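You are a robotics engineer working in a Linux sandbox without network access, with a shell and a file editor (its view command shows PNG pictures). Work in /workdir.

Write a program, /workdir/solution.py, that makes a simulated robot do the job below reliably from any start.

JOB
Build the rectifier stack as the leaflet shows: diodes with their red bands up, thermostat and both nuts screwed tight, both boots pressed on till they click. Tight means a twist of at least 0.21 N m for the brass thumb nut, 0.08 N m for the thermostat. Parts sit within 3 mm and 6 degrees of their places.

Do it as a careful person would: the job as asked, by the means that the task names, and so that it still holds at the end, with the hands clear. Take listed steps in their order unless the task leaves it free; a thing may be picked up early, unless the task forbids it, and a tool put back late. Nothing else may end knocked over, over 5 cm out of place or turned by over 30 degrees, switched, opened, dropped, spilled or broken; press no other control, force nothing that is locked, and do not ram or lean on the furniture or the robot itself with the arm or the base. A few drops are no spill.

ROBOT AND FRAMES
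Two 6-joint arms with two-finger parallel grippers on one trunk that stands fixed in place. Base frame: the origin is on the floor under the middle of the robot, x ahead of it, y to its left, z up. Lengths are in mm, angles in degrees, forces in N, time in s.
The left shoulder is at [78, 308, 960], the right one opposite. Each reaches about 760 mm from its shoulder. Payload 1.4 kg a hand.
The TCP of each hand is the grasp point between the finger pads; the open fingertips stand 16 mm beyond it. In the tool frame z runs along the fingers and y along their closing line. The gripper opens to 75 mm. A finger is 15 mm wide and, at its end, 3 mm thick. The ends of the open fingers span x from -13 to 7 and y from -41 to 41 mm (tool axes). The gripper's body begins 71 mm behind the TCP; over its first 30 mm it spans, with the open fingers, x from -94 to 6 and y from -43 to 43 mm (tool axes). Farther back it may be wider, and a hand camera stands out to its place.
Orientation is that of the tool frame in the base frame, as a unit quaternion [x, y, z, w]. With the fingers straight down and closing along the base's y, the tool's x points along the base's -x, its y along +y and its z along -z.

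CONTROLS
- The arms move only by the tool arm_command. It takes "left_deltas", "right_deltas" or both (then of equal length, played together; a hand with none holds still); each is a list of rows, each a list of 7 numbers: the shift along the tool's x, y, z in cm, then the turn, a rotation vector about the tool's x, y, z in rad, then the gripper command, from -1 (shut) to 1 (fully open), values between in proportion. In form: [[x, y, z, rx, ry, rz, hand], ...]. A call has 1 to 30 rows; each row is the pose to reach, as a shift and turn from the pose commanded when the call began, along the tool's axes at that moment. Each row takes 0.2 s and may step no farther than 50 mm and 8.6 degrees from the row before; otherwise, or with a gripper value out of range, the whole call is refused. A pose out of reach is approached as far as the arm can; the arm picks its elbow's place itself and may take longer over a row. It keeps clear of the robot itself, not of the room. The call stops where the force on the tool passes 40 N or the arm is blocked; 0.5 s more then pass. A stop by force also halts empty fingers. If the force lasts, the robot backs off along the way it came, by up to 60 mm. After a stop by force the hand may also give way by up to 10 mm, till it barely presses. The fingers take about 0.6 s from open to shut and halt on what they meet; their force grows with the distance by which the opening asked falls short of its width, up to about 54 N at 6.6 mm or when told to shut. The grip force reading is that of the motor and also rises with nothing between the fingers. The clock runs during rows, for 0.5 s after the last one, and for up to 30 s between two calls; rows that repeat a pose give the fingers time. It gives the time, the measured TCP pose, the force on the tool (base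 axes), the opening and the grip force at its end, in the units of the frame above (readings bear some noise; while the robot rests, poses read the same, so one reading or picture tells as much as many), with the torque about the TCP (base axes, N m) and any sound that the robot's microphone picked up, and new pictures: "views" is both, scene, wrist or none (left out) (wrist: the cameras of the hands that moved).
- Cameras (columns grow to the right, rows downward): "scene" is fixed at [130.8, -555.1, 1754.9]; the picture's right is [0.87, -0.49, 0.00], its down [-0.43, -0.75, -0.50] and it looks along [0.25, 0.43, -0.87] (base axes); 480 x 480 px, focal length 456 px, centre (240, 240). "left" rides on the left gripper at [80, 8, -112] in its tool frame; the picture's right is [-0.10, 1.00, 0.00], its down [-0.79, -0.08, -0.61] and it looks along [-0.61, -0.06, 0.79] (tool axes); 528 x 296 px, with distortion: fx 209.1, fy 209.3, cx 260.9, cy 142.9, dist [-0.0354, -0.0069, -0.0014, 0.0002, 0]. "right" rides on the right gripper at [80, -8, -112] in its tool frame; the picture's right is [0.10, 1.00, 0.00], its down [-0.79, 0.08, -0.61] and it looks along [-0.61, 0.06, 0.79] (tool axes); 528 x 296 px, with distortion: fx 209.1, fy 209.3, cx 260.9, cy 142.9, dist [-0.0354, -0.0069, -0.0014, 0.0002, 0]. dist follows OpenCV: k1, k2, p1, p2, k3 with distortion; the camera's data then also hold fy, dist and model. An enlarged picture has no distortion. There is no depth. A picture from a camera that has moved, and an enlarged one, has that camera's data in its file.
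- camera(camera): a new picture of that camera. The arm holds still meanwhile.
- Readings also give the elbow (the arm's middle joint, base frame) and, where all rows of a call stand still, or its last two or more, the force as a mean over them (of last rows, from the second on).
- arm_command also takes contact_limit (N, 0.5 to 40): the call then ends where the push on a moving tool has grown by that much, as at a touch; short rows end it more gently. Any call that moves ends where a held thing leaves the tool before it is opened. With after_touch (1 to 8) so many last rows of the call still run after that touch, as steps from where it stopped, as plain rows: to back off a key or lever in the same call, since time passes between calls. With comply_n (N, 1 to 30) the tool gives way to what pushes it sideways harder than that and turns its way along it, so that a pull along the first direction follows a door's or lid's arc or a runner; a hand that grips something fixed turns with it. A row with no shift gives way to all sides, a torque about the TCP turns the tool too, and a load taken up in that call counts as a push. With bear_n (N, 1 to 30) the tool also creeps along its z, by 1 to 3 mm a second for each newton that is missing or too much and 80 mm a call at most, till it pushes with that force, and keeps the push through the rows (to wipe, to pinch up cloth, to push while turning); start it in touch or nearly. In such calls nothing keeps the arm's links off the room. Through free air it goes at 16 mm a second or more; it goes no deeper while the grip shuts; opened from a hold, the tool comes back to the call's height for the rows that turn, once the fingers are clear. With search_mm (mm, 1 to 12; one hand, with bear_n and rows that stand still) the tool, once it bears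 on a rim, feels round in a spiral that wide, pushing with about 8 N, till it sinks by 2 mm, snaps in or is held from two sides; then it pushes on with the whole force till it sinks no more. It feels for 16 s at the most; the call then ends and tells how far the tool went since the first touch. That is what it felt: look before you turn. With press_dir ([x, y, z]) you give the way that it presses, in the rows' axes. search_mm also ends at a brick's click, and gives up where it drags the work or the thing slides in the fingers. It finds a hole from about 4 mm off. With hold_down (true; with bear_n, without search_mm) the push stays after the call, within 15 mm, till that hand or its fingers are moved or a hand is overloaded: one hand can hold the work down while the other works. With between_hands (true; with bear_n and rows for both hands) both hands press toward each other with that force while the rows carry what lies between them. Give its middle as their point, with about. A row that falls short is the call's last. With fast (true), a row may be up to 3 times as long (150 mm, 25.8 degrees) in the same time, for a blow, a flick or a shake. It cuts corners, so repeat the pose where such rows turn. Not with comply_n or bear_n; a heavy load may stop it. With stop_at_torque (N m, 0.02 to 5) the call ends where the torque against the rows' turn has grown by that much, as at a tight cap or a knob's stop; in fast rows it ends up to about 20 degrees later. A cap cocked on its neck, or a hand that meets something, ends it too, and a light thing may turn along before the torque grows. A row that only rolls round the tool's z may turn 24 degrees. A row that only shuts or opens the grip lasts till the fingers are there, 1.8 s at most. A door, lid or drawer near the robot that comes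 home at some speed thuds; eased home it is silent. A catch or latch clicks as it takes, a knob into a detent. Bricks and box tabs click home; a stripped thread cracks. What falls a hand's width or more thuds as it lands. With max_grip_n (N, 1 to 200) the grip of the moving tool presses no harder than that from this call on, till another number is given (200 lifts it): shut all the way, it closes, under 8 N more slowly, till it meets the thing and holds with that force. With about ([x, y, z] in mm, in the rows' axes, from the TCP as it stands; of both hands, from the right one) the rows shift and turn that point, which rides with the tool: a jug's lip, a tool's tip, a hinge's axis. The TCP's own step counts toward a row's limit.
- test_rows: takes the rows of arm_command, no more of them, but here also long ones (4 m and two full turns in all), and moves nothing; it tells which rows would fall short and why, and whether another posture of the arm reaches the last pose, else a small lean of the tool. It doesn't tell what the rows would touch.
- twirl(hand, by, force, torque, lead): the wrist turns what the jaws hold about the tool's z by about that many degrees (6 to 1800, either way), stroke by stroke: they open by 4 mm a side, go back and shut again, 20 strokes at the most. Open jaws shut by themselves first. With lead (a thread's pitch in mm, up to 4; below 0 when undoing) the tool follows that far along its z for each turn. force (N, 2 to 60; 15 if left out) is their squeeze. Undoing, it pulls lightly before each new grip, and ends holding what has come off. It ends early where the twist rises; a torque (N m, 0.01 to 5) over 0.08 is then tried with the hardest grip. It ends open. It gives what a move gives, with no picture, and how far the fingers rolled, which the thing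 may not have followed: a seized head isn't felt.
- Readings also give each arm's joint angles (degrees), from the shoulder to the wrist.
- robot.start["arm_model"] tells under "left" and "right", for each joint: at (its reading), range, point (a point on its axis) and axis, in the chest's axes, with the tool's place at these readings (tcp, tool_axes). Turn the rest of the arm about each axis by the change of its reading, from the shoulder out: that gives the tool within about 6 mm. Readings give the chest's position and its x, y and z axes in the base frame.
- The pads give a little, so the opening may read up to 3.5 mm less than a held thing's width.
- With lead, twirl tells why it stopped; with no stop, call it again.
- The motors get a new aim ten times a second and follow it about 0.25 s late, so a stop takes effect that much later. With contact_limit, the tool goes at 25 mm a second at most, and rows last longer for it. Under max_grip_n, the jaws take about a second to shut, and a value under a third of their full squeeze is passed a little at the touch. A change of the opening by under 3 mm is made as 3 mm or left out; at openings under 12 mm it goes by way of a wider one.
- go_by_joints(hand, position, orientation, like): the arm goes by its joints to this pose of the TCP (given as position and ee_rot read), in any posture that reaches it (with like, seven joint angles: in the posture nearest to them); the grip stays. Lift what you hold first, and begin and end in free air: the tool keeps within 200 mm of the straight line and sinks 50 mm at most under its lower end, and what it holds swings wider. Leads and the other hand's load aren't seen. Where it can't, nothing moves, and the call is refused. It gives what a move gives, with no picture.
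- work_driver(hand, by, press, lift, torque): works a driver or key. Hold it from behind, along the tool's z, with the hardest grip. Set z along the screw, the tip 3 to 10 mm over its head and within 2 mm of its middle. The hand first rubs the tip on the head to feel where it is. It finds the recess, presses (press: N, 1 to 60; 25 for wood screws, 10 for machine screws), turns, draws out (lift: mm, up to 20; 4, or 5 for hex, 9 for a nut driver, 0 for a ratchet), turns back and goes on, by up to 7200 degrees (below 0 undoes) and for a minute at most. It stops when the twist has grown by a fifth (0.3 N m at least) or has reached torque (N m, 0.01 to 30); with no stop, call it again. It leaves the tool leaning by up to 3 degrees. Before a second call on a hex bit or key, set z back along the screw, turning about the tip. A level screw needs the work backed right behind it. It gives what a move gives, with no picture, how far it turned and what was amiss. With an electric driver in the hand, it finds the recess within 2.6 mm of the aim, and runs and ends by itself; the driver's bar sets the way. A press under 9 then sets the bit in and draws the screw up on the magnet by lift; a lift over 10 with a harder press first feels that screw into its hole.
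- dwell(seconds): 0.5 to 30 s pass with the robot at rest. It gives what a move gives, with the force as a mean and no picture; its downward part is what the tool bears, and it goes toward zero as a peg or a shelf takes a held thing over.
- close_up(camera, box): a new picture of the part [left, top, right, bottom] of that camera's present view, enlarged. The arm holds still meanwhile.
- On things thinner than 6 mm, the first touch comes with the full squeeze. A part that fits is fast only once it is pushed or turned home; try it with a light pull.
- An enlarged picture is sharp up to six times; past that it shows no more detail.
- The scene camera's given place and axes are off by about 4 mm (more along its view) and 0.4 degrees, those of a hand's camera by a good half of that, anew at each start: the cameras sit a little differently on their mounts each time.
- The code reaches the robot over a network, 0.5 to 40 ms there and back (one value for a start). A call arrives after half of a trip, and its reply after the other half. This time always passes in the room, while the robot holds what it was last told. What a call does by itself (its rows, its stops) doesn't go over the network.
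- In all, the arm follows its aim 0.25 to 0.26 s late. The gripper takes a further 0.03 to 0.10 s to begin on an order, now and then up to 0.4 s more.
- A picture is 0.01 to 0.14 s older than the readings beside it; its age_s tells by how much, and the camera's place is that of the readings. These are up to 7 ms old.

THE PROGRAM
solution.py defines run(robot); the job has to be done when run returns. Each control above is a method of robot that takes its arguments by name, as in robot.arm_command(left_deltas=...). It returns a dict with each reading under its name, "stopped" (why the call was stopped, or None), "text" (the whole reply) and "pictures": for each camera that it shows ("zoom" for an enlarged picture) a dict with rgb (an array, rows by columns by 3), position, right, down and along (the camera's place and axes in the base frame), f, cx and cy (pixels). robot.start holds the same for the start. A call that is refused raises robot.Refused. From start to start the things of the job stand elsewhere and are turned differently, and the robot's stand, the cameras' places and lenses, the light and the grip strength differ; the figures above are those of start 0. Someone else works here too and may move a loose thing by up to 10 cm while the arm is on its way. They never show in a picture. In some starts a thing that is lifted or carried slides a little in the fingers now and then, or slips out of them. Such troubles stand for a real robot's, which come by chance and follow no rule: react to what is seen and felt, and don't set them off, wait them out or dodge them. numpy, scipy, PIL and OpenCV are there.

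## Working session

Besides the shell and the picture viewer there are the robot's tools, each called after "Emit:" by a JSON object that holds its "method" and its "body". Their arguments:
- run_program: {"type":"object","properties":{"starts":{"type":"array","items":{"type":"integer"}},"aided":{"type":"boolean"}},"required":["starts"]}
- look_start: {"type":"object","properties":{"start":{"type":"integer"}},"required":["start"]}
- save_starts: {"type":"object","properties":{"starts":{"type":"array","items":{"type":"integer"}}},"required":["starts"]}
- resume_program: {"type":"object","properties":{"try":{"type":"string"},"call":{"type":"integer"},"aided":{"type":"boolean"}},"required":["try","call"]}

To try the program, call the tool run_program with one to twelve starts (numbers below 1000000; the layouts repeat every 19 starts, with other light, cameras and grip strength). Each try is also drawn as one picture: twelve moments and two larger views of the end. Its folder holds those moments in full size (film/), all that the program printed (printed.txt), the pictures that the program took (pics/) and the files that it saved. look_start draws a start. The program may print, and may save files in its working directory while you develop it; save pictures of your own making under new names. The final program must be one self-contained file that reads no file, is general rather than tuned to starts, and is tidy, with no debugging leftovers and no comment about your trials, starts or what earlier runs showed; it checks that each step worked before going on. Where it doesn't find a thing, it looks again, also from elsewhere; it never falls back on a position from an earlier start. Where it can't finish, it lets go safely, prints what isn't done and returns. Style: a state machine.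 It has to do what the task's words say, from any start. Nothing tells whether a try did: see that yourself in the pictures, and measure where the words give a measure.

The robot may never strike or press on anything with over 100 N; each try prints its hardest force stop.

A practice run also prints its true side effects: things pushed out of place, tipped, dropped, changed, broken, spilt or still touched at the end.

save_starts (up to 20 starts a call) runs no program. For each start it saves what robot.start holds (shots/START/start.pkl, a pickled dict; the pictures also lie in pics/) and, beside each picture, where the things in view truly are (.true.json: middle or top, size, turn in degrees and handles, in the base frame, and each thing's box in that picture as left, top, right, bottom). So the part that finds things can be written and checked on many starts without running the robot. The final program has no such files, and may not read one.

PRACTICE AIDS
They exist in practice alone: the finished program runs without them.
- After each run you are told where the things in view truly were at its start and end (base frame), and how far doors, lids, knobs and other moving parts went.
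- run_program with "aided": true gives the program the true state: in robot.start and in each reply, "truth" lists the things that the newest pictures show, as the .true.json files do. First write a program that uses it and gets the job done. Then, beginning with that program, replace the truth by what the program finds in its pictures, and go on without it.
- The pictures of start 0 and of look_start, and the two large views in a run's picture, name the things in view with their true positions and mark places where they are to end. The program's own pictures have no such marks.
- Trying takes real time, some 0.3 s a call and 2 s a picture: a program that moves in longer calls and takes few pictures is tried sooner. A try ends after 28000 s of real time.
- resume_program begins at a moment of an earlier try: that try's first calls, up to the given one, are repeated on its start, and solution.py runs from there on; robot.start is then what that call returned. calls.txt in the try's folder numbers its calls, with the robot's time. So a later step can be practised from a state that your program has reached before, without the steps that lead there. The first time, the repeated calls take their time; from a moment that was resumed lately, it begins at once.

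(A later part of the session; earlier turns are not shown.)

```bash
cd /workdir/dev; sed -n 420,823p job.py
```

```text
            arm.opening = move.grip.opening
            self.travel(arm, arm.over(move.tool, HOVER))
        return then

    def search(self):
        """Look round the place where the part was last, from three sides."""
        arm, part, scene = self.arm, self.part, self.scene
        if not self.again('search', 14):
            return self.give_up('the %s could not be made out' % part.kind.name)
        views, middle = [arm.picture()], part.middle
        azimuth = np.degrees(np.arctan2(*(middle - arm_base(arm.hand))[1::-1])) * arm.side
        radius = reach(arm.hand, middle)
        arm.opening = 0
        for by in (-14, 14):
            self.travel(arm, polar_pose(arm.hand, np.clip(azimuth + by, -55, 70), np.clip(radius - 110, 240, 450), 930, 7))
            views.append(arm.picture(grow=4))
        scene.things.remove(part)
        known = list(scene.things)
        self.find(views, [part.kind], middle[:2] - 170, middle[:2] + 170)
        found = [thing for thing in scene.of(part.kind) if thing not in known]
        if not found:
            self.part = None
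            return State.SURVEY
        self.part = min(found, key=lambda thing: np.linalg.norm(thing.middle - middle))
        if np.linalg.norm(self.part.middle - middle) > 10:
            self.banned = []
        return State.PLAN if self.sited else State.SITE_BASE

    def rake(self):
        """Draw the part nearer under a fingertip, which the wrist bears down."""
        arm, part, tool = self.arm, self.part, shifted(self.move.tool, self.seems * UP)
        shift = (self.move.target[:3, 3] - part.T[:3, 3]) * (1, 1, 0)
        pressing = [arm.model.nodded(shifted(tool, share * shift), 6) for share in np.linspace(0, 1, 5)]
        if not arm.line(tool, 8) and not arm.line(pressing[0], 4):
            arm.run(arm.rows(pressing, 4))
            arm.line(shifted(tool, shift), 4)
            part.T = shifted(part.T, shift)
        self.let_go(arm, 0)
        self.banned = []
        return State.SEARCH

    def grasp(self):
        """Come down round the part, feeling for what it lies on where the fingertips go that low, and grip it."""
        arm, move, part, tool = self.arm, self.move, self.part, shifted(self.move.tool, self.seems * UP)
        tips = apply(inv(part.T) @ move.tool, PAD_END)[:, 2].min()
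        arm.lags, feel = [], abs(tips) < 1 and not part.lying
        for height, step in ((5, 10),) + (((-1.5, 4), (-4, 2.5)) if feel else ((0, 4),)):
            if height > -2:
                arm.note_lag()
            missed = arm.line(arm.toward(shifted(tool, height * UP)), step)
            over = arm.tool[2, 3] - tool[2, 3]
            missed = missed or apart(arm.tool, shifted(tool, np.clip(over, min(height, 0), max(height, 0)) * UP))[0] > 4 + max(height, 0) / 2
            if missed or height < 0 and over > height + 1.5:
                break
        firm = 30 if part.kind.radius else 200
        squeezes = (GENTLE_N,) + (firm,) * (move.purpose != 'drag') if part.kind.radius and (part.lying or move.purpose == 'drag') else (firm,)
        if missed or not all(self.fits_grip(arm.grip(0, max_grip_n=squeeze)) for squeeze in squeezes):
            self.banned.append(move.tool)
            self.let_go(arm, move.grip.opening)
            return State.PLAN if len(self.banned) % 2 else State.SEARCH
        arm.hold = shifted(inv(move.tool) @ part.T, -apply(inv(tool), arm.tool[:3, 3]) * (1, 0, 1))
        if move.purpose == 'drag':
            return State.DRAG
        if arm.rise(30, 8) or not self.fits_grip(arm.gap):
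            raise Trouble('the %s did not come up' % part.kind.name)
        return State.CARRY

    def fits_grip(self, gap):
        return -5 < gap - self.move.grip.width < 3.5 + self.move.grip.play

    def drag(self):
        arm, move, part = self.arm, self.move, self.part
        shift = (move.target[:3, 3] - part.T[:3, 3]) * (1, 1, 0)
        start = arm.tool
        arm.line(shifted(arm.aim, shift + (start[2, 3] - arm.aim[2, 3] + 0.5) * UP), 6)
        part.T = shifted(part.T, (arm.tool[:3, 3] - start[:3, 3]) * (1, 1, 0))
        self.let_go(arm, move.grip.opening)
        self.banned = []
        return State.SEARCH

    def carry(self):
        arm, move, part = self.arm, self.move, self.part
        self.look_in_hand(arm.picture(Thing(part.kind, arm.tool @ arm.hold).corners, margin=10))
        if move.purpose != 'build':
            return State.SET_DOWN
        self.ledges, self.fastened = ledges(part.kind, self.place), False
        tool, cost = self.best_spin(self.goal, self.approach_rise())
        if np.isinf(cost):
            move.target = None
            return State.SET_DOWN
        self.travel(arm, shifted(tool, self.approach_rise() * UP))
        arm.lags = []
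        arm.note_lag()
        self.tries['tap'] = 0
        return State.ALIGN

    def best_spin(self, target, lift, near=None):
        """Of the tool poses that have the held part at a target, the best or the nearest to another, and its cost."""
        arm, part = self.arm, self.part
        turns = pose(rot(np.radians(np.arange(360))[:, None] * UP)) if near is not None and part.kind.radius else spins(part.kind)
        tools = target @ turns @ inv(arm.hold)
        if near is not None:
            tools = min(tools, key=lambda T: apart(T, near)[1])[None]
        opening, balls = self.move.grip.opening, hand_balls(arm.hand, self.move.grip.opening)
        sinks = Thing(part.kind, target).corners[:, 2].min() - (apply_all(tools, balls[:, :3])[..., 2] - balls[:, 3]).min(1)
        rises = np.clip(sinks, 0, self.move.grip.sink + 4) + 1.5
        costs = self.scene.hand_cost(arm, shifted(tools, np.outer(rises, UP)), opening, [part], lift, 20)
        return tools[costs.argmin()], costs.min()

    def release_height(self, tool):
        """How far above a tool pose the fingers keep off what is below them."""
        balls = hand_balls(self.arm.hand, self.move.grip.width + 4)
        heights = np.arange(0, 12, 0.5)
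        pts = apply(tool, balls[:, :3]) + heights[:, None, None] * UP
        return heights[np.argmax(self.scene.clearance(pts, balls[:, 3], [self.part]).min(1) > -0.3)]

    def set_down(self):
        """Put the held part on the table: where the move has it go, else at any free place."""
        arm, move, part = self.arm, self.move, self.part
        tool, cost = (None, np.inf) if move.target is None else self.best_spin(move.target, 30)
        if np.isinf(cost):
            poses, prices = relay_poses(self.scene, part, [Thing(BASE, T) for T in self.tow_way])
            options = [(*self.best_spin(T, 30), price + np.linalg.norm(T[:2, 3] - (400, arm.tool[1, 3])) / 100)
                       for T, price in zip(poses, prices)]
            tool, cost, _ = min(options, key=lambda option: option[1] + option[2], default=(None, np.inf, 0))
        if np.isinf(cost):
            raise Trouble('there is no room to put down the %s' % part.kind.name)
        target = tool @ arm.hold
        self.travel(arm, shifted(tool, 30 * UP))
        self.look_in_hand(arm.picture(Thing(part.kind, arm.tool @ arm.hold).corners, margin=10))
        tool = self.best_spin(target, 30, tool)[0]
        tool = shifted(tool, self.release_height(tool) * UP)
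        arm.lags = []
        for height, step in ((5, 10), (-0.7, 2.5)):
            arm.note_lag()
            if arm.line(arm.toward(shifted(tool, height * UP)), step):
                break
        part.T = settled(part.kind, target)
        self.let_go(arm, move.grip.opening)
        self.banned = []
        if self.base_lost:
            return State.SURVEY
        if not self.look_at(arm, part):
            return State.SEARCH
        return State.PLAN if self.sited else State.SITE_BASE

    # ---- states: building it in

    def align(self):
        """Look at the held part and at what it goes on, and work out where the hand has it in its place."""
        arm, part, ledge = self.arm, self.part, self.ledges[0]
        if not self.fits_grip(arm.gap):
            raise Trouble('the %s slipped out' % part.kind.name)
        part.T = arm.tool @ arm.hold
        entry = self.goal[:3, 3] + np.outer((ledge, max(ledge - 25, 0)), UP)
        view, goal = self.look_at_place(arm, np.r_[part.corners, entry])
        self.look_in_hand(view)
        self.seated = self.best_spin(goal, ledge, arm.tool)[0]
        distance, angle = apart(arm.tool, shifted(self.seated, self.height() * UP))
        if (distance > 6 or angle > 4) and self.again('align', 8):
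            self.hover(ledge + 9)
            return State.ALIGN
        return State.INSERT

    def height(self):
        """How far the hand is above where it has the part in its place."""
        return self.arm.tool[2, 3] - self.seated[2, 3]

    def posed(self, height, aside=(0, 0), roll=0.0, yaw=0.0):
        """The tool pose with the held part at a height above its place: beside it, rolled about its length, turned."""
        hold = self.arm.hold
        return self.seated @ hold @ pose(rot_z(np.radians(yaw)) @ rot_x(-np.radians(roll)), (*aside, height)) @ inv(hold)

    def sink(self, tool, step):
        stopped = self.arm.line(self.arm.toward(tool), step)
        if stopped:
            raise Trouble(stopped)

    def hover(self, *place):
        """Take the held part to a pose in free air."""
        tool = self.posed(*place)
        self.sink(tool, 6)
        distance, angle = apart(self.arm.tool, tool)
        if distance > 9 or angle > 4:
            raise Trouble('the %s is caught' % self.part.kind.name)
        self.arm.note_lag()

    def wiggle(self, ledge):
        """Work a long part over the sleeves: rolled, so that they meet the low sides of its holes first."""
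        arm, k = self.arm, np.arange(60)
        way = max((1, -1), key=lambda way: min(arm.model.slack(self.posed(ledge + 4, roll=11 * way), arm.gap), 15))
        self.hover(ledge + 4, (0, 2.5 * way), 11 * way)
        sway = ramp(k, 59, 50)[:, None] * np.c_[3.5 * np.sin(0.487 * k), way * (5 * np.cos(0.785 * k) - 2), np.sin(0.338 * k)]
        heights, rolls = ledge + np.interp(k, (0, 44, 59), (1.8, -2.6, -7)), 11 * way * ramp(k, 56, 40)
        stopped = arm.run([arm.model.command(arm.toward(self.posed(height, (x, y), roll, yaw)))
                           for height, roll, (x, y, yaw) in zip(heights, rolls, sway)])
        if stopped:
            raise Trouble(stopped)

    def insert(self):
        """Try the part on the next ledge, each time a little elsewhere, till it goes past."""
        arm, part, ledge = self.arm, self.part, self.ledges[0]
        depths = (5, 9) if part.kind in (COLLAR, WASHER) else (5,)
        sight = unit(SIGHT @ arm.hold[:3, :3] * (1, 1, 0))
        for _ in range(3 if part.kind.radius else 1):
            if not self.again('tap', 15 if part.kind.radius else 8):
                raise Trouble('the %s does not go on' % part.kind.name)
            count = max(self.tries['tap'] - 2, 0) * bool(part.kind.radius)
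            aside = np.sqrt(count) * (0.65 * np.cos(2.4 * count) * sight + 0.4 * np.sin(2.4 * count) * np.cross(UP, sight))[:2]
            if part.kind.radius is None and len(self.ledges) == 1:
                self.wiggle(ledge)
            else:
                self.hover(ledge + 3, aside)
                for depth in depths:
                    self.sink(self.posed(ledge - depth, aside), 2)
                    if self.height() > ledge - depth + 2.5:
                        break
            height = self.height()
            if part.kind.radius is None and height < ledge - 2:
                goal = self.seated @ arm.hold
                self.look_in_hand(arm.picture(Thing(part.kind, arm.tool @ arm.hold).corners, margin=8))
                height = rise_of(part.kind, part.T, goal)
            if height < ledge - depths[-1] + 2.5:
                self.ledges.pop(0)
                self.seated, self.tries['tap'] = self.posed(0, aside), 0
                if not self.ledges:
                    return State.LOWER
                break
        self.hover(self.ledges[0] + 7)
        return State.ALIGN

    def lower(self):
        """Take the part down till it rests or is held up, and let go of it."""
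        arm, part = self.arm, self.part
        end = max(self.release_height(self.seated), LOOSE_RISE.get(part.kind, 0) - 0.5)
        start = self.height()
        for height in np.linspace(start, end, int(max(start - end, 0) / 9) + 2)[1:] if start > end else ():
            self.sink(self.posed(height), 4)
            if self.height() > height + 3:
                break
        entry = entry_rise(part.kind, self.place)
        if part.kind.radius and self.height() > max(entry - 10, end + 5) and self.again('held up', 3):
            self.ledges = [entry]
            self.hover(entry + 7)
            return State.ALIGN
        part.T, part.turned, self.rise = self.goal, 0.0, LOOSE_RISE.get(part.kind, 0)
        self.let_go(arm, self.move.grip.width + 9, max(entry - self.height(), 30))
        return State.VERIFY

    def look_at_seat(self, arm):
        """Fit the part at its place; gives the fit, and how far above and beside the place it is."""
        part, loose = self.part, self.rise
        view, goal = self.look_at_place(arm, np.r_[part.corners, part.corners + 10 * UP])
        others = self.scene.others(part)
        fit = locate_part([view], part.kind, shifted(goal, loose * UP), (0.6, 0.6, 2, 1, 1, 0.4), None, others, 10, bred=2)
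        if fit.merit < 0.6:
            rises = (0, 6) + tuple(ledges(part.kind, self.place))
            wide = max((locate_part([view], part.kind, shifted(goal, rise * UP), (1.5, 1.5, 5, 5, 5, 1), None, others, 30, bred=2)
                        for rise in rises), key=lambda f: f.merit)
            fit = wide if wide.merit > fit.merit + 0.1 else fit
        return fit, rise_of(part.kind, fit.T, goal), np.linalg.norm((fit.T - goal)[:2, 3])

    def verify(self):
        """See how the part sits at its place, and choose what it still needs."""
        arm, part = self.arm, self.part
        if not self.again('verify', 12):
            return self.give_up('the %s does not sit right' % part.kind.name)
        part.T, part.place, part.built = self.goal, self.place, False
        look = fit, rise, aside = self.look_at_seat(arm)
        if fit.merit < 0.45 or rise > self.rise + 3 or aside > 3.5:
            arm.opening = FULL_GAP
            self.travel(arm, plan_look(self.scene, arm, part))
            fit, rise, aside = max(self.look_at_seat(arm), look, key=lambda look: look[0].merit * min(look[0].count, 60))
        if fit.merit < 0.3:
            return State.SEARCH
        if rise > LOOSE_RISE.get(part.kind, 0) + 3 or aside > 3.5:
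            part.T, self.banned = settled(part.kind, fit.T), []
            return State.PLAN
        if self.fastened and rise > 3.5:
            self.fastened, part.turned = False, max(NUT_TRAVEL - rise, 0) * 360 / NUT_PITCH
        part.built, self.rise = True, rise
        if part.kind in LOOSE_RISE and not self.fastened:
            return State.SCREW if part.kind in TIGHT_NM else State.PRESS
        self.steps.pop(0)
        self.tries.clear()
        self.part = None
        for arm in self.arms:
            arm.shunned = []
        return State.CHOOSE_PART

    def approach(self, arm, tool, grip):
        """Bring an empty hand over a pose at the part in its place; gives that pose as a fresh look has it."""
        if arm is None:
            raise Trouble('no hand gets at the %s' % self.part.kind.name)
        self.move, arm.opening = Move(arm, grip, tool, None, 'fasten', 0), grip.opening
        before = self.goal
        self.travel(arm, shifted(tool, HOVER * UP))
        return shifted(tool, self.look_at_place(arm, self.part.corners)[1][:3, 3] - before[:3, 3])

    def screw(self):
        """Turn the part stroke by stroke till it holds the twist asked for.

        The first nut is only run down at first: tightened alone, it would tilt the stack.
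        """
        part, kind = self.part, self.part.kind
        grip, tight = GRIPS[kind][0], TIGHT_NM[kind]
        arm, planned, half = plan_strokes(self.scene, self.arms, part, self.goal, grip.opening)
        centre = self.goal[:3, 3]
        tool = self.approach(arm, planned, grip)
        centre = centre + tool[:3, 3] - planned[:3, 3]

        def turn(first, last, step):
            angles = np.linspace(first, last, int(abs(last - first) / step) + 2)
            return [arm.model.command(shifted(turned(tool, centre, a), (1 + a / half / 2) * UP)) for a in angles]

        def angle():
            return np.degrees(rotvec(arm.aim[:3, :3] @ tool[:3, :3].T)[2])

        if arm.line(shifted(tool, UP), 8):
            raise Trouble('the hand met something on its way to the %s' % kind.name)
        for_now, stops = any(place is self.place for _, place in self.steps[1:]), 0
        limit = (NUT_TRAVEL - 0.6) * 360 / NUT_PITCH if for_now else part.turned + 3600
        while part.turned < limit - 10 and stops < 40:
            back = [arm.commanded] + turn(angle(), half, 20)
            arm.play(back + back[-1:] * 4, [grip.width + 9] * (len(back) + 2) + [0, 0], fast=True, max_grip_n=SCREW_GRIP_N[kind])
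            if not self.fits_grip(arm.gap):
                raise Trouble('the fingers missed the %s' % kind.name)
            end = max(half - (limit - part.turned), -half)
            stopped = arm.run(turn(half, end, 8)[1:], stop_at_torque=tight * min(0.7 + 0.08 * stops, 1.1))
            if stopped:
                arm.run(turn(angle(), angle() - 14, 4)[1:])
            part.turned += half - angle()
            stops += bool(stopped) or abs(arm.torque[2]) > tight
            if stops > 1 and abs(arm.torque[2]) > tight:
                break
        else:
            if not for_now:
                raise Trouble('the %s does not get tight' % kind.name)
        self.fastened, self.rise = True, 0.0
        self.let_go(arm, grip.width + 9, 30)
        return State.VERIFY

    def press(self):
        """Push the part down with the shut fingertips till it clicks."""
        arm, tool = plan_press(self.scene, self.arms, self.part)
        tool = self.approach(arm, tool, FINGERTIP)
        for height in np.arange(3, -14, -2.5):
            stopped = arm.line(shifted(tool, height * UP), 8 if height == 3 else 2.5)
            self.fastened |= arm.heard('snap')
            if stopped or self.fastened or arm.tool[2, 3] - arm.aim[2, 3] > 9:
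                break
        self.rise *= not self.fastened
        self.let_go(arm, 0, 45)
        return State.VERIFY

    # ---- states: trouble, and the end

    def give_up(self, reason):
        self.trouble = reason
        return State.FINISH

    def recover(self):
        """Get the hands free and clear, then find out where the part in work is."""
        if not self.again('recover', 8):
            return State.FINISH
        part = self.part
        if self.move:
            self.arm.shunned.append(self.arm.tool)
        for arm in self.arms:
            arm.model.least_elbow = EASY_ELBOW
            if arm.hold is not None:
                part.T = arm.tool @ arm.hold
                if self.fits_grip(arm.gap):
                    arm.line(shifted(arm.tool, 30 * UP), 6)
                    if self.move.purpose == 'build' and not self.base_lost and self.again('anew', 1):
                        return State.CARRY
                    self.move.target, self.move.purpose = None, 'relay'
                    return State.SET_DOWN
                arm.hold = None
            if arm.tool[2, 3] < 900:
                self.let_go(arm, self.move.grip.opening if part and self.move else arm.gap + 10, 45)
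        if part is None or self.move is None or self.base_lost:
            return State.SURVEY
        at_place = part.kind is self.steps[0][0] and np.linalg.norm(part.T[:2, 3] - self.goal[:2, 3]) < 12
        return State.VERIFY if at_place else State.SEARCH

    def finish(self):
        if self.steps:
            print('Stopped: %s.' % self.trouble)
            print('Not done: ' + ', '.join(dict.fromkeys(kind.name for kind, _ in self.steps)))
        else:
            print('The rectifier stack is built.')
        if self.move and self.arm.hold is not None:
            self.move.target = None
            self.step(State.SET_DOWN)
        for arm in self.arms:
            if arm.hold is not None:
                self.let_go(arm, FULL_GAP)
            self.park(arm)
        return State.DONE


def run(robot):
    Job(robot).run()
```

```bash
cd /workdir/dev; cat parts.py find.py
```

```text
# --------------------------------------------------------------- the parts
# Each part's frame has its origin at the middle of its underside, z up as it is built in.

PLATE_Z = 45.0
STUD_X = 97.0
STUD_TOP = 110.0
PIN_Y = -53.0
TAB_X, POST_Y, POST_TOP = 56.0, -78.0, 20.0
DIODE_PITCH = 53.0
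REST_Z, RIB_X = 12.0, 25.8
FIN_END, FIN_PITCH = 66.0, 9.923


def circle(r, z, n=8, x=0.0, y=0.0):
    a = (np.arange(n) + 0.5) * 2 * np.pi / n
    return np.c_[x + r * np.cos(a), y + r * np.sin(a), np.full(n, float(z))]


def grid(xs, ys, z):
    return np.array([(x, y, z) for x in xs for y in ys], float)


def base_shape():
    s = Shape().loop(rect(-119.3, 119.3, -69.3, 69.3), PLATE_Z).block(-120, 120, -70, 70, 0, PLATE_Z)
    s.lines += [((x, -70, 0), (x, 70, 0)) for x in (-120, 120)]
    for side in (-1, 1):
        s.drum(side * STUD_X, 0, 4, PLATE_Z, STUD_TOP - 1, rims=(0,)).ring(side * STUD_X, 0, STUD_TOP, 3)
        s.loop(rect(side * 88 - 10, side * 88 + 10, -63, -43), PLATE_Z)
    return s.drum(0, PIN_Y, 2, PLATE_Z, PLATE_Z + 7.6)


def strip_shape(half, thick):
    s = Shape().block(-113, 113, -half, half, 0, thick)
    return s.ring(-STUD_X, 0, thick, 7.5).ring(STUD_X, 0, thick, 7.5)


def bar_shape(x):
    edge = [(-113, -25), (x - 15, -25), (x - 15, -92), (x + 15, -92), (x + 15, -25), (113, -25), (113, 25), (-113, 25)]
    s = strip_shape(25, 4).slab(edge, 0, 4).block(x - 15, x + 15, -92, -25, 0, 4)
    s.lines += [((x - 15, y, 4), (x + 15, y, 4)) for y in (-34, -56)]
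    return s.drum(x, POST_Y, 4, 4, POST_TOP - 1, rims=(0,)).ring(x, POST_Y, POST_TOP, 3.1)


def locator_shape():
    s = strip_shape(27, 6).slab(rect(-113, 113, -27, 27), 0, 6)
    for k in (-1, 0, 1):
        s.ring(k * DIODE_PITCH, 0, 6, 21.5)
    return s


def cooler_shape():
    s = strip_shape(27, 9.8).slab(rect(-113, 113, -27, 27), 0, 9.8).block(-FIN_END, FIN_END, -27, 27, 9.8, 36)
    s.lines += [((x, y, 9.8), (x, y, 36)) for x in (-FIN_END, FIN_END) for y in (-27, 27)]
    s.lines += [((x, -27, 9.8), (x, 27, 9.8)) for x in (-FIN_END, FIN_END)]
    for x in FIN_PITCH * np.arange(14) - FIN_END:
        s.loop(rect(x, x + 3, -27, 27), 36)
    return s


def tube_shape(radius, height, bore, bevel=0.25):
    return Shape().drum(0, 0, radius, bevel, height - bevel).ring(0, 0, height - bevel, bore).ring(0, 0, bevel, bore)


def diode_shape():
    return Shape().drum(0, 0, 21, 1.2, 19).ring(0, 0, 20, 16.3)


def nut_shape():
    return Shape().drum(0, 0, 14.35, 4.2, 13.8).drum(0, 0, 9, 0, 4.2, rims=(0,)).ring(0, 0, 13.8, 4.35).ring(0, 0, 0, 4.35)


def boot_shape():
    return Shape().drum(0, 0, 9.5, 0, 20).drum(0, 0, 7, 20, 23, rims=(1,)).ring(0, 0, 0, 5.3)


def thermostat_shape():
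    return Shape().drum(0, 0, 11, 9, 20).drum(0, 0, 10, 20, 21, rims=(1,)).drum(0, 0, 8.6, 0, 9, rims=(0,)).ring(0, 0, 0, 2.6) \
        .block(-5, 5, -5, 5, 21, 27)


def rest_shape():
    s = Shape().block(-42, 42, -15, 15, 0, 3.5)
    for x in (-RIB_X, RIB_X):
        s.block(x - 4, x + 4, -15, 15, 3.5, REST_Z)
    return s


class Look:
    """How a part shows from above in one way of lying: coloured marks, and a halo round them."""

    def __init__(self, marks, halo, rest=None, turns=1, tilt=1.0, lift=1.5):
        self.marks, self.halo = marks, np.asarray(halo, float)
        self.rest = np.eye(4) if rest is None else rest
        self.turns, self.tilt, self.lift = turns, tilt, lift


class Kind:
    """A sort of part. Long parts have no radius; round ones have tints, the colours that they show from any side."""

    def __init__(self, name, count, shape, height, radius, looks, tints=()):
        self.name, self.count, self.shape, self.height, self.radius = name, count, shape, height, radius
        self.looks, self.tints = looks, tints


def raised(z):
    return pose(None, (0, 0, z))


def on_side(radius, height):
    """The pose of a round part that lies with its top toward x."""
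    return pose(rot_y(np.pi / 2), (-height / 2, 0, radius))


def flat_looks(marks, halo, rest, turns, tilt, lift):
    """The looks of a flat part on its rest of that height, and on the table."""
    return [Look([(colour, pts + z * UP) for colour, pts in marks], halo + z * UP, raised(z), turns, t, l)
            for z, t, l in ((rest, tilt, lift), (0, 2, 1.5))]


def strip_halo(z):
    return np.r_[grid((-95, -30, 0, 30, 95), (-39, 39), z), grid((-126, 126), (-14, 14), z)]


def bar_kind(name, x, band):
    marks = [('copper', grid(np.linspace(-105, 105, 7), (-17, 17), 4)), ('copper', grid((x - 8, x + 8), (-65, -86), 4)),
             (band, grid((x - 7, x + 7), (-42, -50), 4))]
    return Kind(name, 1, bar_shape(x), 4, None, flat_looks(marks, strip_halo(4), 10, 60, 7, 6))


def boot_kind(colour):
    lying = Look([(colour, grid((-7, 0, 7), (-4, 4), 12))], circle(21, 9, 12), on_side(9.5, 23), 8)
    upright = Look([(colour, circle(4, 22, 6))], circle(19, 18, 12))
    return Kind(colour + ' boot', 1, boot_shape(), 23, 9.5, [lying, upright], (colour,))


BASE = Kind('lower heat sink', 1, base_shape(), PLATE_Z, None, [Look(
    [('grey', grid(np.linspace(-105, 105, 6), (-25, 15, 55), PLATE_Z)), ('grey', grid((-50, -17, 17, 50), (-55,), PLATE_Z))],
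    np.r_[grid((-90, -30, 30, 90), (-92, 92), PLATE_Z), grid((-142, 142), (-45, 0, 45), PLATE_Z)], None, 48)])
LOWER_BAR = bar_kind('lower bar', -TAB_X, 'blue')
UPPER_BAR = bar_kind('upper bar', TAB_X, 'red')
LOCATOR = Kind('locator', 1, locator_shape(), 6, None, flat_looks(
    [('red', grid((-106, -84, -27, 27, 84, 106), (-19, 19), 6))], strip_halo(6), REST_Z, 60, 3, 5))
COOLER = Kind('upper heat sink', 1, cooler_shape(), 36, None, [Look(
    [('black', grid((-55, -18, 18, 55), (-18, 0, 18), 30)), ('black', grid((-106, -84, 84, 106), (-17, 17), 8))],
    np.r_[grid((-45, 0, 45), (-62, 62), 18), grid((-100, 100), (-41, 41), 8), grid((-127, 127), (-14, 14), 8)], None, 60)])
DIODE = Kind('diode', 3, diode_shape(), 20, 21, [Look(
    [('red', circle(18, 20, 12)), ('pale', circle(8, 20))], circle(33, 20, 12))], ('red', 'pale', 'black'))
SLEEVE = Kind('sleeve', 2, tube_shape(7, 36, 4.4), 36, 7, [
    Look([('white', circle(5.4, 36)), ('pale', np.r_[circle(2, 14, 3), circle(2, 26, 3)])], circle(15, 36, 12)),
    Look([('white', grid((-13, -4, 4, 13), (-2, 2), 12))], np.r_[grid((-12, 0, 12), (-14, 14), 8), grid((-26, 26), (0,), 8)],
         on_side(7, 36), 16)], ('pale',))
COLLAR = Kind('collar', 2, tube_shape(14, 8, 4.5), 8, 14, [Look([('purple', circle(9.5, 8))], circle(23, 8, 12))], ('purple',))
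WASHER = Kind('washer', 2, tube_shape(12, 3, 5.1, 0), 3, 12,
              flat_looks([('slate', circle(8.5, 3))], circle(19, 3, 12), REST_Z, 1, 2, 2), ('slate', 'grey'))
NUT = Kind('nut', 2, nut_shape(), 14, 14.5, [Look([('brass', circle(9.5, 14))], circle(24, 14, 12))], ('brass',))
THERMOSTAT = Kind('thermostat', 1, thermostat_shape(), 20, 11, [
    Look([('orange', grid((2, 7), (-6, 0, 6), 14))], circle(24, 10, 12), on_side(11, 20), 12, 6),
    Look([('orange', circle(7, 18))], circle(21, 18, 12))], ('orange', 'copper'))
WASHER_REST = Kind('washer rest', 1, rest_shape(), REST_Z, None, [])
BLUE_BOOT, RED_BOOT = boot_kind('blue'), boot_kind('red')
LOOSE_KINDS = (LOWER_BAR, UPPER_BAR, LOCATOR, COOLER, DIODE, COLLAR, NUT, THERMOSTAT, BLUE_BOOT, RED_BOOT, WASHER, SLEEVE)

# ------------------------------------------------------------ finding parts

MAP_LOW, MAP_HIGH, MAP_CELL = np.array([140.0, -860.0]), np.array([900.0, 860.0]), 4.0


def colour_map(view, colour):
    """How well each pixel has the named colour, from 0 to 1."""
    if colour not in view.colours:
        h, s, v = cv2.split(cv2.cvtColor(view.smooth * view.arm.balance / 255, cv2.COLOR_RGB2HSV))

        def hue(middle, half, fade=5):
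            return ramp(np.abs((h - middle + 180) % 360 - 180), half + fade, half)

        def white():
            size = int(view.f / 12) | 1
            low = v * (1 - s)
            return ramp(s, 0.34, 0.22) * ramp(cv2.morphologyEx(low, cv2.MORPH_TOPHAT, np.ones((size, size))), 0.07, 0.25)

        match = {
            'green': lambda: hue(140, 25, 20) * ramp(s, 0.1, 0.25),
            'red': lambda: hue(1, 11) * ramp(s, 0.2, 0.36),
            'copper': lambda: np.maximum(hue(26, 9) * ramp(s, 0.4, 0.55), hue(42, 22) * ramp(v, 0.88, 0.96)),
            'orange': lambda: hue(25, 10) * ramp(s, 0.55, 0.68),
            'brass': lambda: hue(50, 13) * ramp(s + ramp(v, 0.85, 1) * 0.25, 0.25, 0.4),
            'blue': lambda: hue(222, 15, 10) * ramp(s, 0.35, 0.48),
            'purple': lambda: hue(273, 18, 10) * ramp(s, 0.18, 0.32),
            'slate': lambda: hue(228, 25, 25) * ramp(s, 0.04, 0.12) * ramp(s, 0.55, 0.42),
            'grey': lambda: ramp(s, 0.24, 0.14) * ramp(v, 0.25, 0.38),
            'pale': lambda: ramp(s, 0.36, 0.22) * ramp(v, 0.15, 0.28),
            'black': lambda: ramp(v, 0.42, 0.28) * ramp(v * s, 0.12, 0.07),
            'mat': lambda: np.maximum(colour_map(view, 'green'), ramp(v, 0.62, 0.72) * ramp(s, 0.3, 0.2)),
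            'white': white,
        }[colour]()
        view.colours[colour] = np.uint8(255 * match + 0.5)
    return view.colours[colour] * np.float32(1 / 255)


class Chart:
    """A map from above of the table, or of a floor higher up, made of some views."""

    def __init__(self, views, low, high, cell, others=(), floor=TABLE_Z):
        self.views, self.low, self.cell, self.floor = views, np.asarray(low, float), cell, floor
        self.size = tuple(int(n) for n in np.ceil((np.asarray(high) - self.low) / cell))
        self.layers = {}
        coarse = (self.size[0] // 3 + 1, self.size[1] // 3 + 1)
        xs, ys = ((np.arange(n) + 0.5) * full / n * cell for n, full in zip(coarse, self.size))
        pts = np.stack([*np.meshgrid(xs + low[0], ys + low[1]), np.full(coarse[::-1], floor + 12)], -1).reshape(-1, 3)
        self.weights = []
        for view in views:
            ray = pts - view.eye
            distance = np.linalg.norm(ray, axis=1)
            weight = (-ray[:, 2] / distance) ** 3 * (min(view.f, 400) / distance) ** 2
            for shape, T in others:
                weight[shape.hides(apply(inv(T), view.eye), apply(inv(T), pts), 3.0)] = 0
            self.weights.append(cv2.resize(weight.reshape(coarse[::-1]).astype(np.float32), self.size))

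    def warp(self, view, image, z):
        K = np.array([[view.f, 0, view.centre[0]], [0, view.f, view.centre[1]], [0, 0, 1]])
        H = K @ view.T[:3, :3].T @ np.c_[(self.cell, 0, 0), (0, self.cell, 0), np.r_[self.low, self.floor + z] - view.eye]
        front = H[2, 0] * np.arange(self.size[0]) + H[2, 1] * np.arange(self.size[1])[:, None] + H[2, 2] > 30
        return cv2.warpPerspective(image, H, self.size, flags=cv2.INTER_LINEAR | cv2.WARP_INVERSE_MAP) * front

    def layer(self, colour, z):
        """The share of the views that show the colour at that height; None gives their total weight."""
        key = (colour, 4 * round(z / 4))
        if key not in self.layers:
            total = np.zeros(self.size[::-1], np.float32)
            for view, weight in zip(self.views, self.weights):
                clear = (~view.blocked).astype(np.float32)
                total += weight * self.warp(view, clear * colour_map(view, colour) if colour else clear, key[1])
            self.layers[key] = total if colour is None else total / (self.layer(None, z) + 1e-3)
        return self.layers[key]

    def share(self, colour, marks):
        """For each cell, the mean of the colour over the marks laid out from that cell."""
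        pad = int(np.abs(marks[:, :2]).max() / self.cell) + 2
        total, padded = 0, {}
        for x, y, z in marks:
            if z not in padded:
                padded[z] = np.pad(self.layer(colour, z), pad)
            i, j = pad + round(y / self.cell), pad + round(x / self.cell)
            total = total + padded[z][i:i + self.size[1], j:j + self.size[0]]
        return total / len(marks)

    def candidates(self, look, count):
        """Where on the table the look matches best: (score, pose of the look's frame)."""
        best, best_turn = np.zeros(self.size[::-1], np.float32), np.zeros(self.size[::-1])
        for turn in np.arange(look.turns) * 2 * np.pi / look.turns:
            R = rot_z(turn).T
            score = look_score(look, lambda colour, marks: self.share(colour, marks @ R), self.floor)
            best_turn[score > best] = turn
            best = np.maximum(best, score)
        best = cv2.GaussianBlur(best, (0, 0), 0.8)
        span = int(0.8 * np.linalg.norm(look.halo[:, :2], axis=1).min() / self.cell)
        tops = np.argwhere((best >= cv2.dilate(best, np.ones((2 * span + 1,) * 2))) & (best > 0.1))
        tops = tops[np.argsort(-best[tops[:, 0], tops[:, 1]])[:count]]
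        return [(best[i, j], pose(rot_z(best_turn[i, j]), np.r_[self.low + self.cell * np.array([j, i]), self.floor]))
                for i, j in tops]


def look_score(look, share, floor):
    """A look's match from 0 to 1, given a measure of each colour over marks."""
    core = sum(np.sqrt(share(colour, marks) + 1e-4) for colour, marks in look.marks) / len(look.marks)
    ground = 0.5 + 0.5 * share('green', look.halo) if floor < TABLE_Z + 25 else 0.9
    return core ** 2 * (1 - share(look.marks[0][0], look.halo)) * ground


class Thing:
    """One part and where it is taken to be."""

    def __init__(self, kind, T, quality=0.0):
        self.kind, self.T, self.quality = kind, T, quality
        self.built, self.place, self.turned = False, None, 0.0

    @property
    def lying(self):
        return self.T[2, 2] < 0.7

    @property
    def on_rib(self):
        return self.kind is WASHER and abs(self.T[2, 3] - TABLE_Z - REST_Z) < 5

    @property
    def middle(self):
        return apply(self.T, [0, 0, self.kind.height / 2])

    @property
    def look(self):
        return min(self.kind.looks, key=lambda look: abs(look.rest[2, 2] - self.T[2, 2]))

    @property
    def corners(self):
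        return apply(self.T, np.vstack(self.kind.shape.hulls()))

    def beside(self, pts):
        """How far points are from the part as seen from above."""
        if self.kind.radius:
            size = np.hypot(self.kind.radius, self.kind.height / 2) if self.lying else self.kind.radius
            return np.linalg.norm(pts[..., :2] - self.middle[:2], axis=-1) - size
        local = apply(inv(self.T), pts * (1, 1, 0) + self.T[2, 3] * UP)
        return self.kind.shape.distance(local * (1, 1, 0) + 2 * UP)

    def clearance(self, pts):
        """How far points are from the part and from the space under it."""
        local = apply(inv(self.T), pts)
        if self.kind.radius is None:
            local[..., 2] = np.maximum(local[..., 2], 2)
        return self.kind.shape.distance(local)


def settled(kind, T):
    """The same pose with a round part's spin taken out."""
    if kind.radius is None:
        return T
    axis = T[:3, 2]
    x = np.array([1.0, 0, 0]) if abs(axis[2]) > 0.7 else -UP
    x = unit(x - axis * (x @ axis))
    return pose(np.c_[x, np.cross(axis, x), axis], T[:3, 3])


def rested(kind, T, eye):
    """A fitted pose put onto what the part lies on, and how far above that the camera has it.

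    A picture tells least of a small part's distance, so a steep line of sight takes up most of the difference.
    """
    low = Thing(kind, T).corners[:, 2].min() - TABLE_Z
    rise = min((low - floor for floor in (0, PLATE_Z) + (REST_Z,) * (kind is WASHER)), key=abs)
    if abs(rise) > 5 or kind.radius is None and low > 0:
        return settled(kind, T), 0.0
    ray = unit(T[:3, 3] - eye)
    slide = -rise * ray[2] * ray * bool(kind.radius)
    return settled(kind, shifted(T, slide - (rise + slide[2]) * UP)), rise + slide[2]


def colour_score(views, look, T, others=()):
    """How well the views show the look's colours on a part at pose T."""
    frame = T @ inv(look.rest)

    def share(colour, marks):
        pts, values = apply(frame, marks), [0.4]
        for view in views:
            ok = view.shows(pts) & ~hidden(view.eye, pts, others)
            values += list(view.sample(view.project(pts)[0], colour_map(view, colour))[ok])
        return np.average(values, weights=[0.5] + [1] * (len(values) - 1))

    return look_score(look, share, frame[2, 3])


def tint_weight(views, kind, others, T):
    """From a half to 1, as the views show the tints of a part at pose T."""
    if not kind.tints:
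        return 1.0
    pts, values = apply(T, np.vstack([circle(0.7 * kind.radius, z * kind.height) for z in (0.3, 0.6, 0.9)])), [0.15]
    for view in views:
        px = view.project(pts)[0]
        tinted = np.max([view.sample(px, colour_map(view, colour)) for colour in kind.tints], 0)
        values += list(tinted[view.shows(pts) & ~hidden(view.eye, pts, others)])
    return 0.5 + 0.5 * ramp(np.mean(values), 0.03, 0.28)


def covered(view, shape, T):
    """The pixels that a shape's solids cover."""
    cover = np.zeros((view.height, view.width), np.uint8)
    for hull in shape.hulls():
        px, depth = view.project(apply(T, hull))
        if depth.min() > 15:
            cv2.fillConvexPoly(cover, cv2.convexHull(np.clip(16 * px, -1e5, 1e5).round().astype(np.int32)), 1, shift=4)
    return cover > 0


def locate_part(views, kind, guess, sigma, pivot=None, others=(), reach=25, **options):
    """Like locate, with the part's tints. One fin looks like the next, so the upper heat sink is also tried whole fins farther."""
    fit = locate(views, kind.shape, guess, sigma, pivot, others, reach, trust=partial(tint_weight, views, kind, others), **options)
    if kind is not COOLER or fit.share < 0.3 or sigma[0] < 1:
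        return fit

    def worth(f):
        black = sum((colour_map(view, 'black') - 0.5)[covered(view, kind.shape, f.T) & ~view.blocked].sum() for view in views)
        return (f.share - 0.4) * f.count + black / 5

    fits = [refine(views, kind.shape, fit.T @ pose(None, (k * FIN_PITCH, 0, 0)), (1, 1, 1, 1, 1, 1), fit.pivot, others, reaches=(2, 2))
            for k in range(-2, 3)]
    return max(fits, key=worth)


def best_views(views, pts, others, count):
    """The views that show the points largest and from above."""
    def worth(view):
        ray = pts.mean(0) - view.eye
        seen = (view.shows(pts) & ~hidden(view.eye, pts, others)).mean()
        return seen ** 2 * view.f / np.linalg.norm(ray) * np.sqrt(max(-unit(ray)[2], 0))

    ranked = sorted(((worth(view), k) for k, view in enumerate(views)), reverse=True)
    return [views[k] for w, k in ranked[:count] if w > 0.3 * ranked[0][0]]


def fit_thing(views, kind, look, frame, others, shift=5.0, turns=(0,)):
    """Fit a part that rests near `frame` in the look's way, from each of the turns about the vertical."""
    pts = apply(frame, np.vstack([look.halo * (0.7, 0.7, 1)] + [marks for _, marks in look.marks]))
    views = best_views(views, pts, others, 4)
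    if not views:
        return None
    pivot = apply(frame @ look.rest, [0, 0, kind.height / 2])
    spin = 15 if look.rest[2, 2] < 0.5 else 4
    sigma = [shift, shift, look.lift + 1, look.tilt, look.tilt, spin]
    reach = int(np.clip(1.6 * shift * views[0].f / np.linalg.norm(pivot - views[0].eye), 4, 60))
    fits = [locate_part(views, kind, frame @ pose(rot_z(np.radians(turn))) @ look.rest, sigma, pivot, others, reach, tries=2)
            for turn in turns]
    fit = max(fits, key=lambda f: f.merit)
    T = rested(kind, fit.T, views[0].eye)[0]
    return Thing(kind, T, np.sqrt(max(fit.merit, 0) * colour_score(views, look, T, others)))


def overlaps(thing, others):
    inner = thing.middle + np.r_[circle(0.5 * (thing.kind.radius or 20), 0, 4), [[0, 0, 0]]]
    return any((other.beside(inner) < 2).mean() > 0.5 for other in others
               if other.kind is not WASHER_REST and thing.middle[2] < max(other.middle[2] + other.kind.height / 2, TABLE_Z + 40))


def find_things(views, wanted, known, areas):
    """Find the wanted parts ({kind: how many}) beside the known ones, in areas given by two corners and a floor."""
    found = []
    tall = [(thing.kind.shape, thing.T) for thing in known if thing.kind is BASE or thing.built]
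    for long_parts in (True, False):
        kinds = [kind for kind, count in wanted.items() if count and (kind.radius is None) == long_parts]
        options = []
        for low, high, floor in areas if kinds else ():
            chart = Chart(views, low, high, 4 if long_parts else 2.5, tall, floor)
            for kind, look in ((kind, look) for kind in kinds for look in kind.looks):
                frames = [frame for score, frame in chart.candidates(look, 12)
                          if score > 0.2 and not overlaps(Thing(kind, frame @ look.rest), known + found)]
                turns = (0, 60, 120, 180, 240, 300) if look.rest[2, 2] < 0.5 else (0,)
                things = [fit_thing(views, kind, look, frame, tall, turns=turns) for frame in frames[:wanted[kind] + 2]]
                least = 0.42 if floor == TABLE_Z else 0.68 if kind in (BLUE_BOOT, RED_BOOT) else 0.52
                options += [thing for thing in things if thing and thing.quality > least]
        for thing in sorted(options, key=lambda thing: -thing.quality):
            if sum(other.kind is thing.kind for other in found) < wanted[thing.kind] and not overlaps(thing, known + found):
                found.append(thing)
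    return found


def levelled(T, point=(0, 0, PLATE_Z)):
    """The base's pose stood flat on the table, with one of its points kept in place as seen from above."""
    R = rot_z(np.arctan2(T[1, 0], T[0, 0]))
    return pose(R, np.r_[(apply(T, point) - R @ point)[:2], TABLE_Z])


def find_base(views, others=()):
    """The base's pose from views of the table, which may be some centimetres off; None if it doesn't show."""
    chart, best = Chart(views, MAP_LOW, MAP_HIGH, 6), (0.42, None)
    labels = (('blue', circle(8, PLATE_Z, 8, -88, -53)), ('red', circle(8, PLATE_Z, 8, 88, -53)))
    for _, frame in chart.candidates(BASE.looks[0], 3):
        for view in best_views(views, apply(frame, BASE.looks[0].halo), (), 3):
            for T in (frame, frame @ pose(rot_z(np.pi))):
                top = apply(T, [0, 0, PLATE_Z])
                reach = 40 * view.f / np.linalg.norm(top - view.eye)
                fit = locate([view], BASE.shape, T, (25, 25, 15, 4, 4, 6), top, others, reach, (-12, -6, 0, 6, 12))
                seen = np.mean([view.sample(view.project(apply(fit.T, pts))[0], colour_map(view, colour)).mean()
                                for colour, pts in labels])
                best = max(best, (fit.merit * (0.6 + 0.4 * seen), fit.T), key=lambda entry: entry[0])
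        if best[0] > 0.55:
            break
    return None if best[1] is None else levelled(best[1])


def white_balance(views, base):
    """The gains that make the base's bare top grey."""
    pts = apply(base, grid((-60, -20, 20, 60), (-25, 15, 55), PLATE_Z))
    colours = np.vstack([view.sample(view.project(pts)[0])[view.shows(pts)] for view in views])
    colours = colours[colours.max(1) < 240] + 1
    if len(colours) < 5:
        return np.ones(3, np.float32)
    return (1 / np.median(colours / colours.mean(1, keepdims=True), 0)).astype(np.float32)
```

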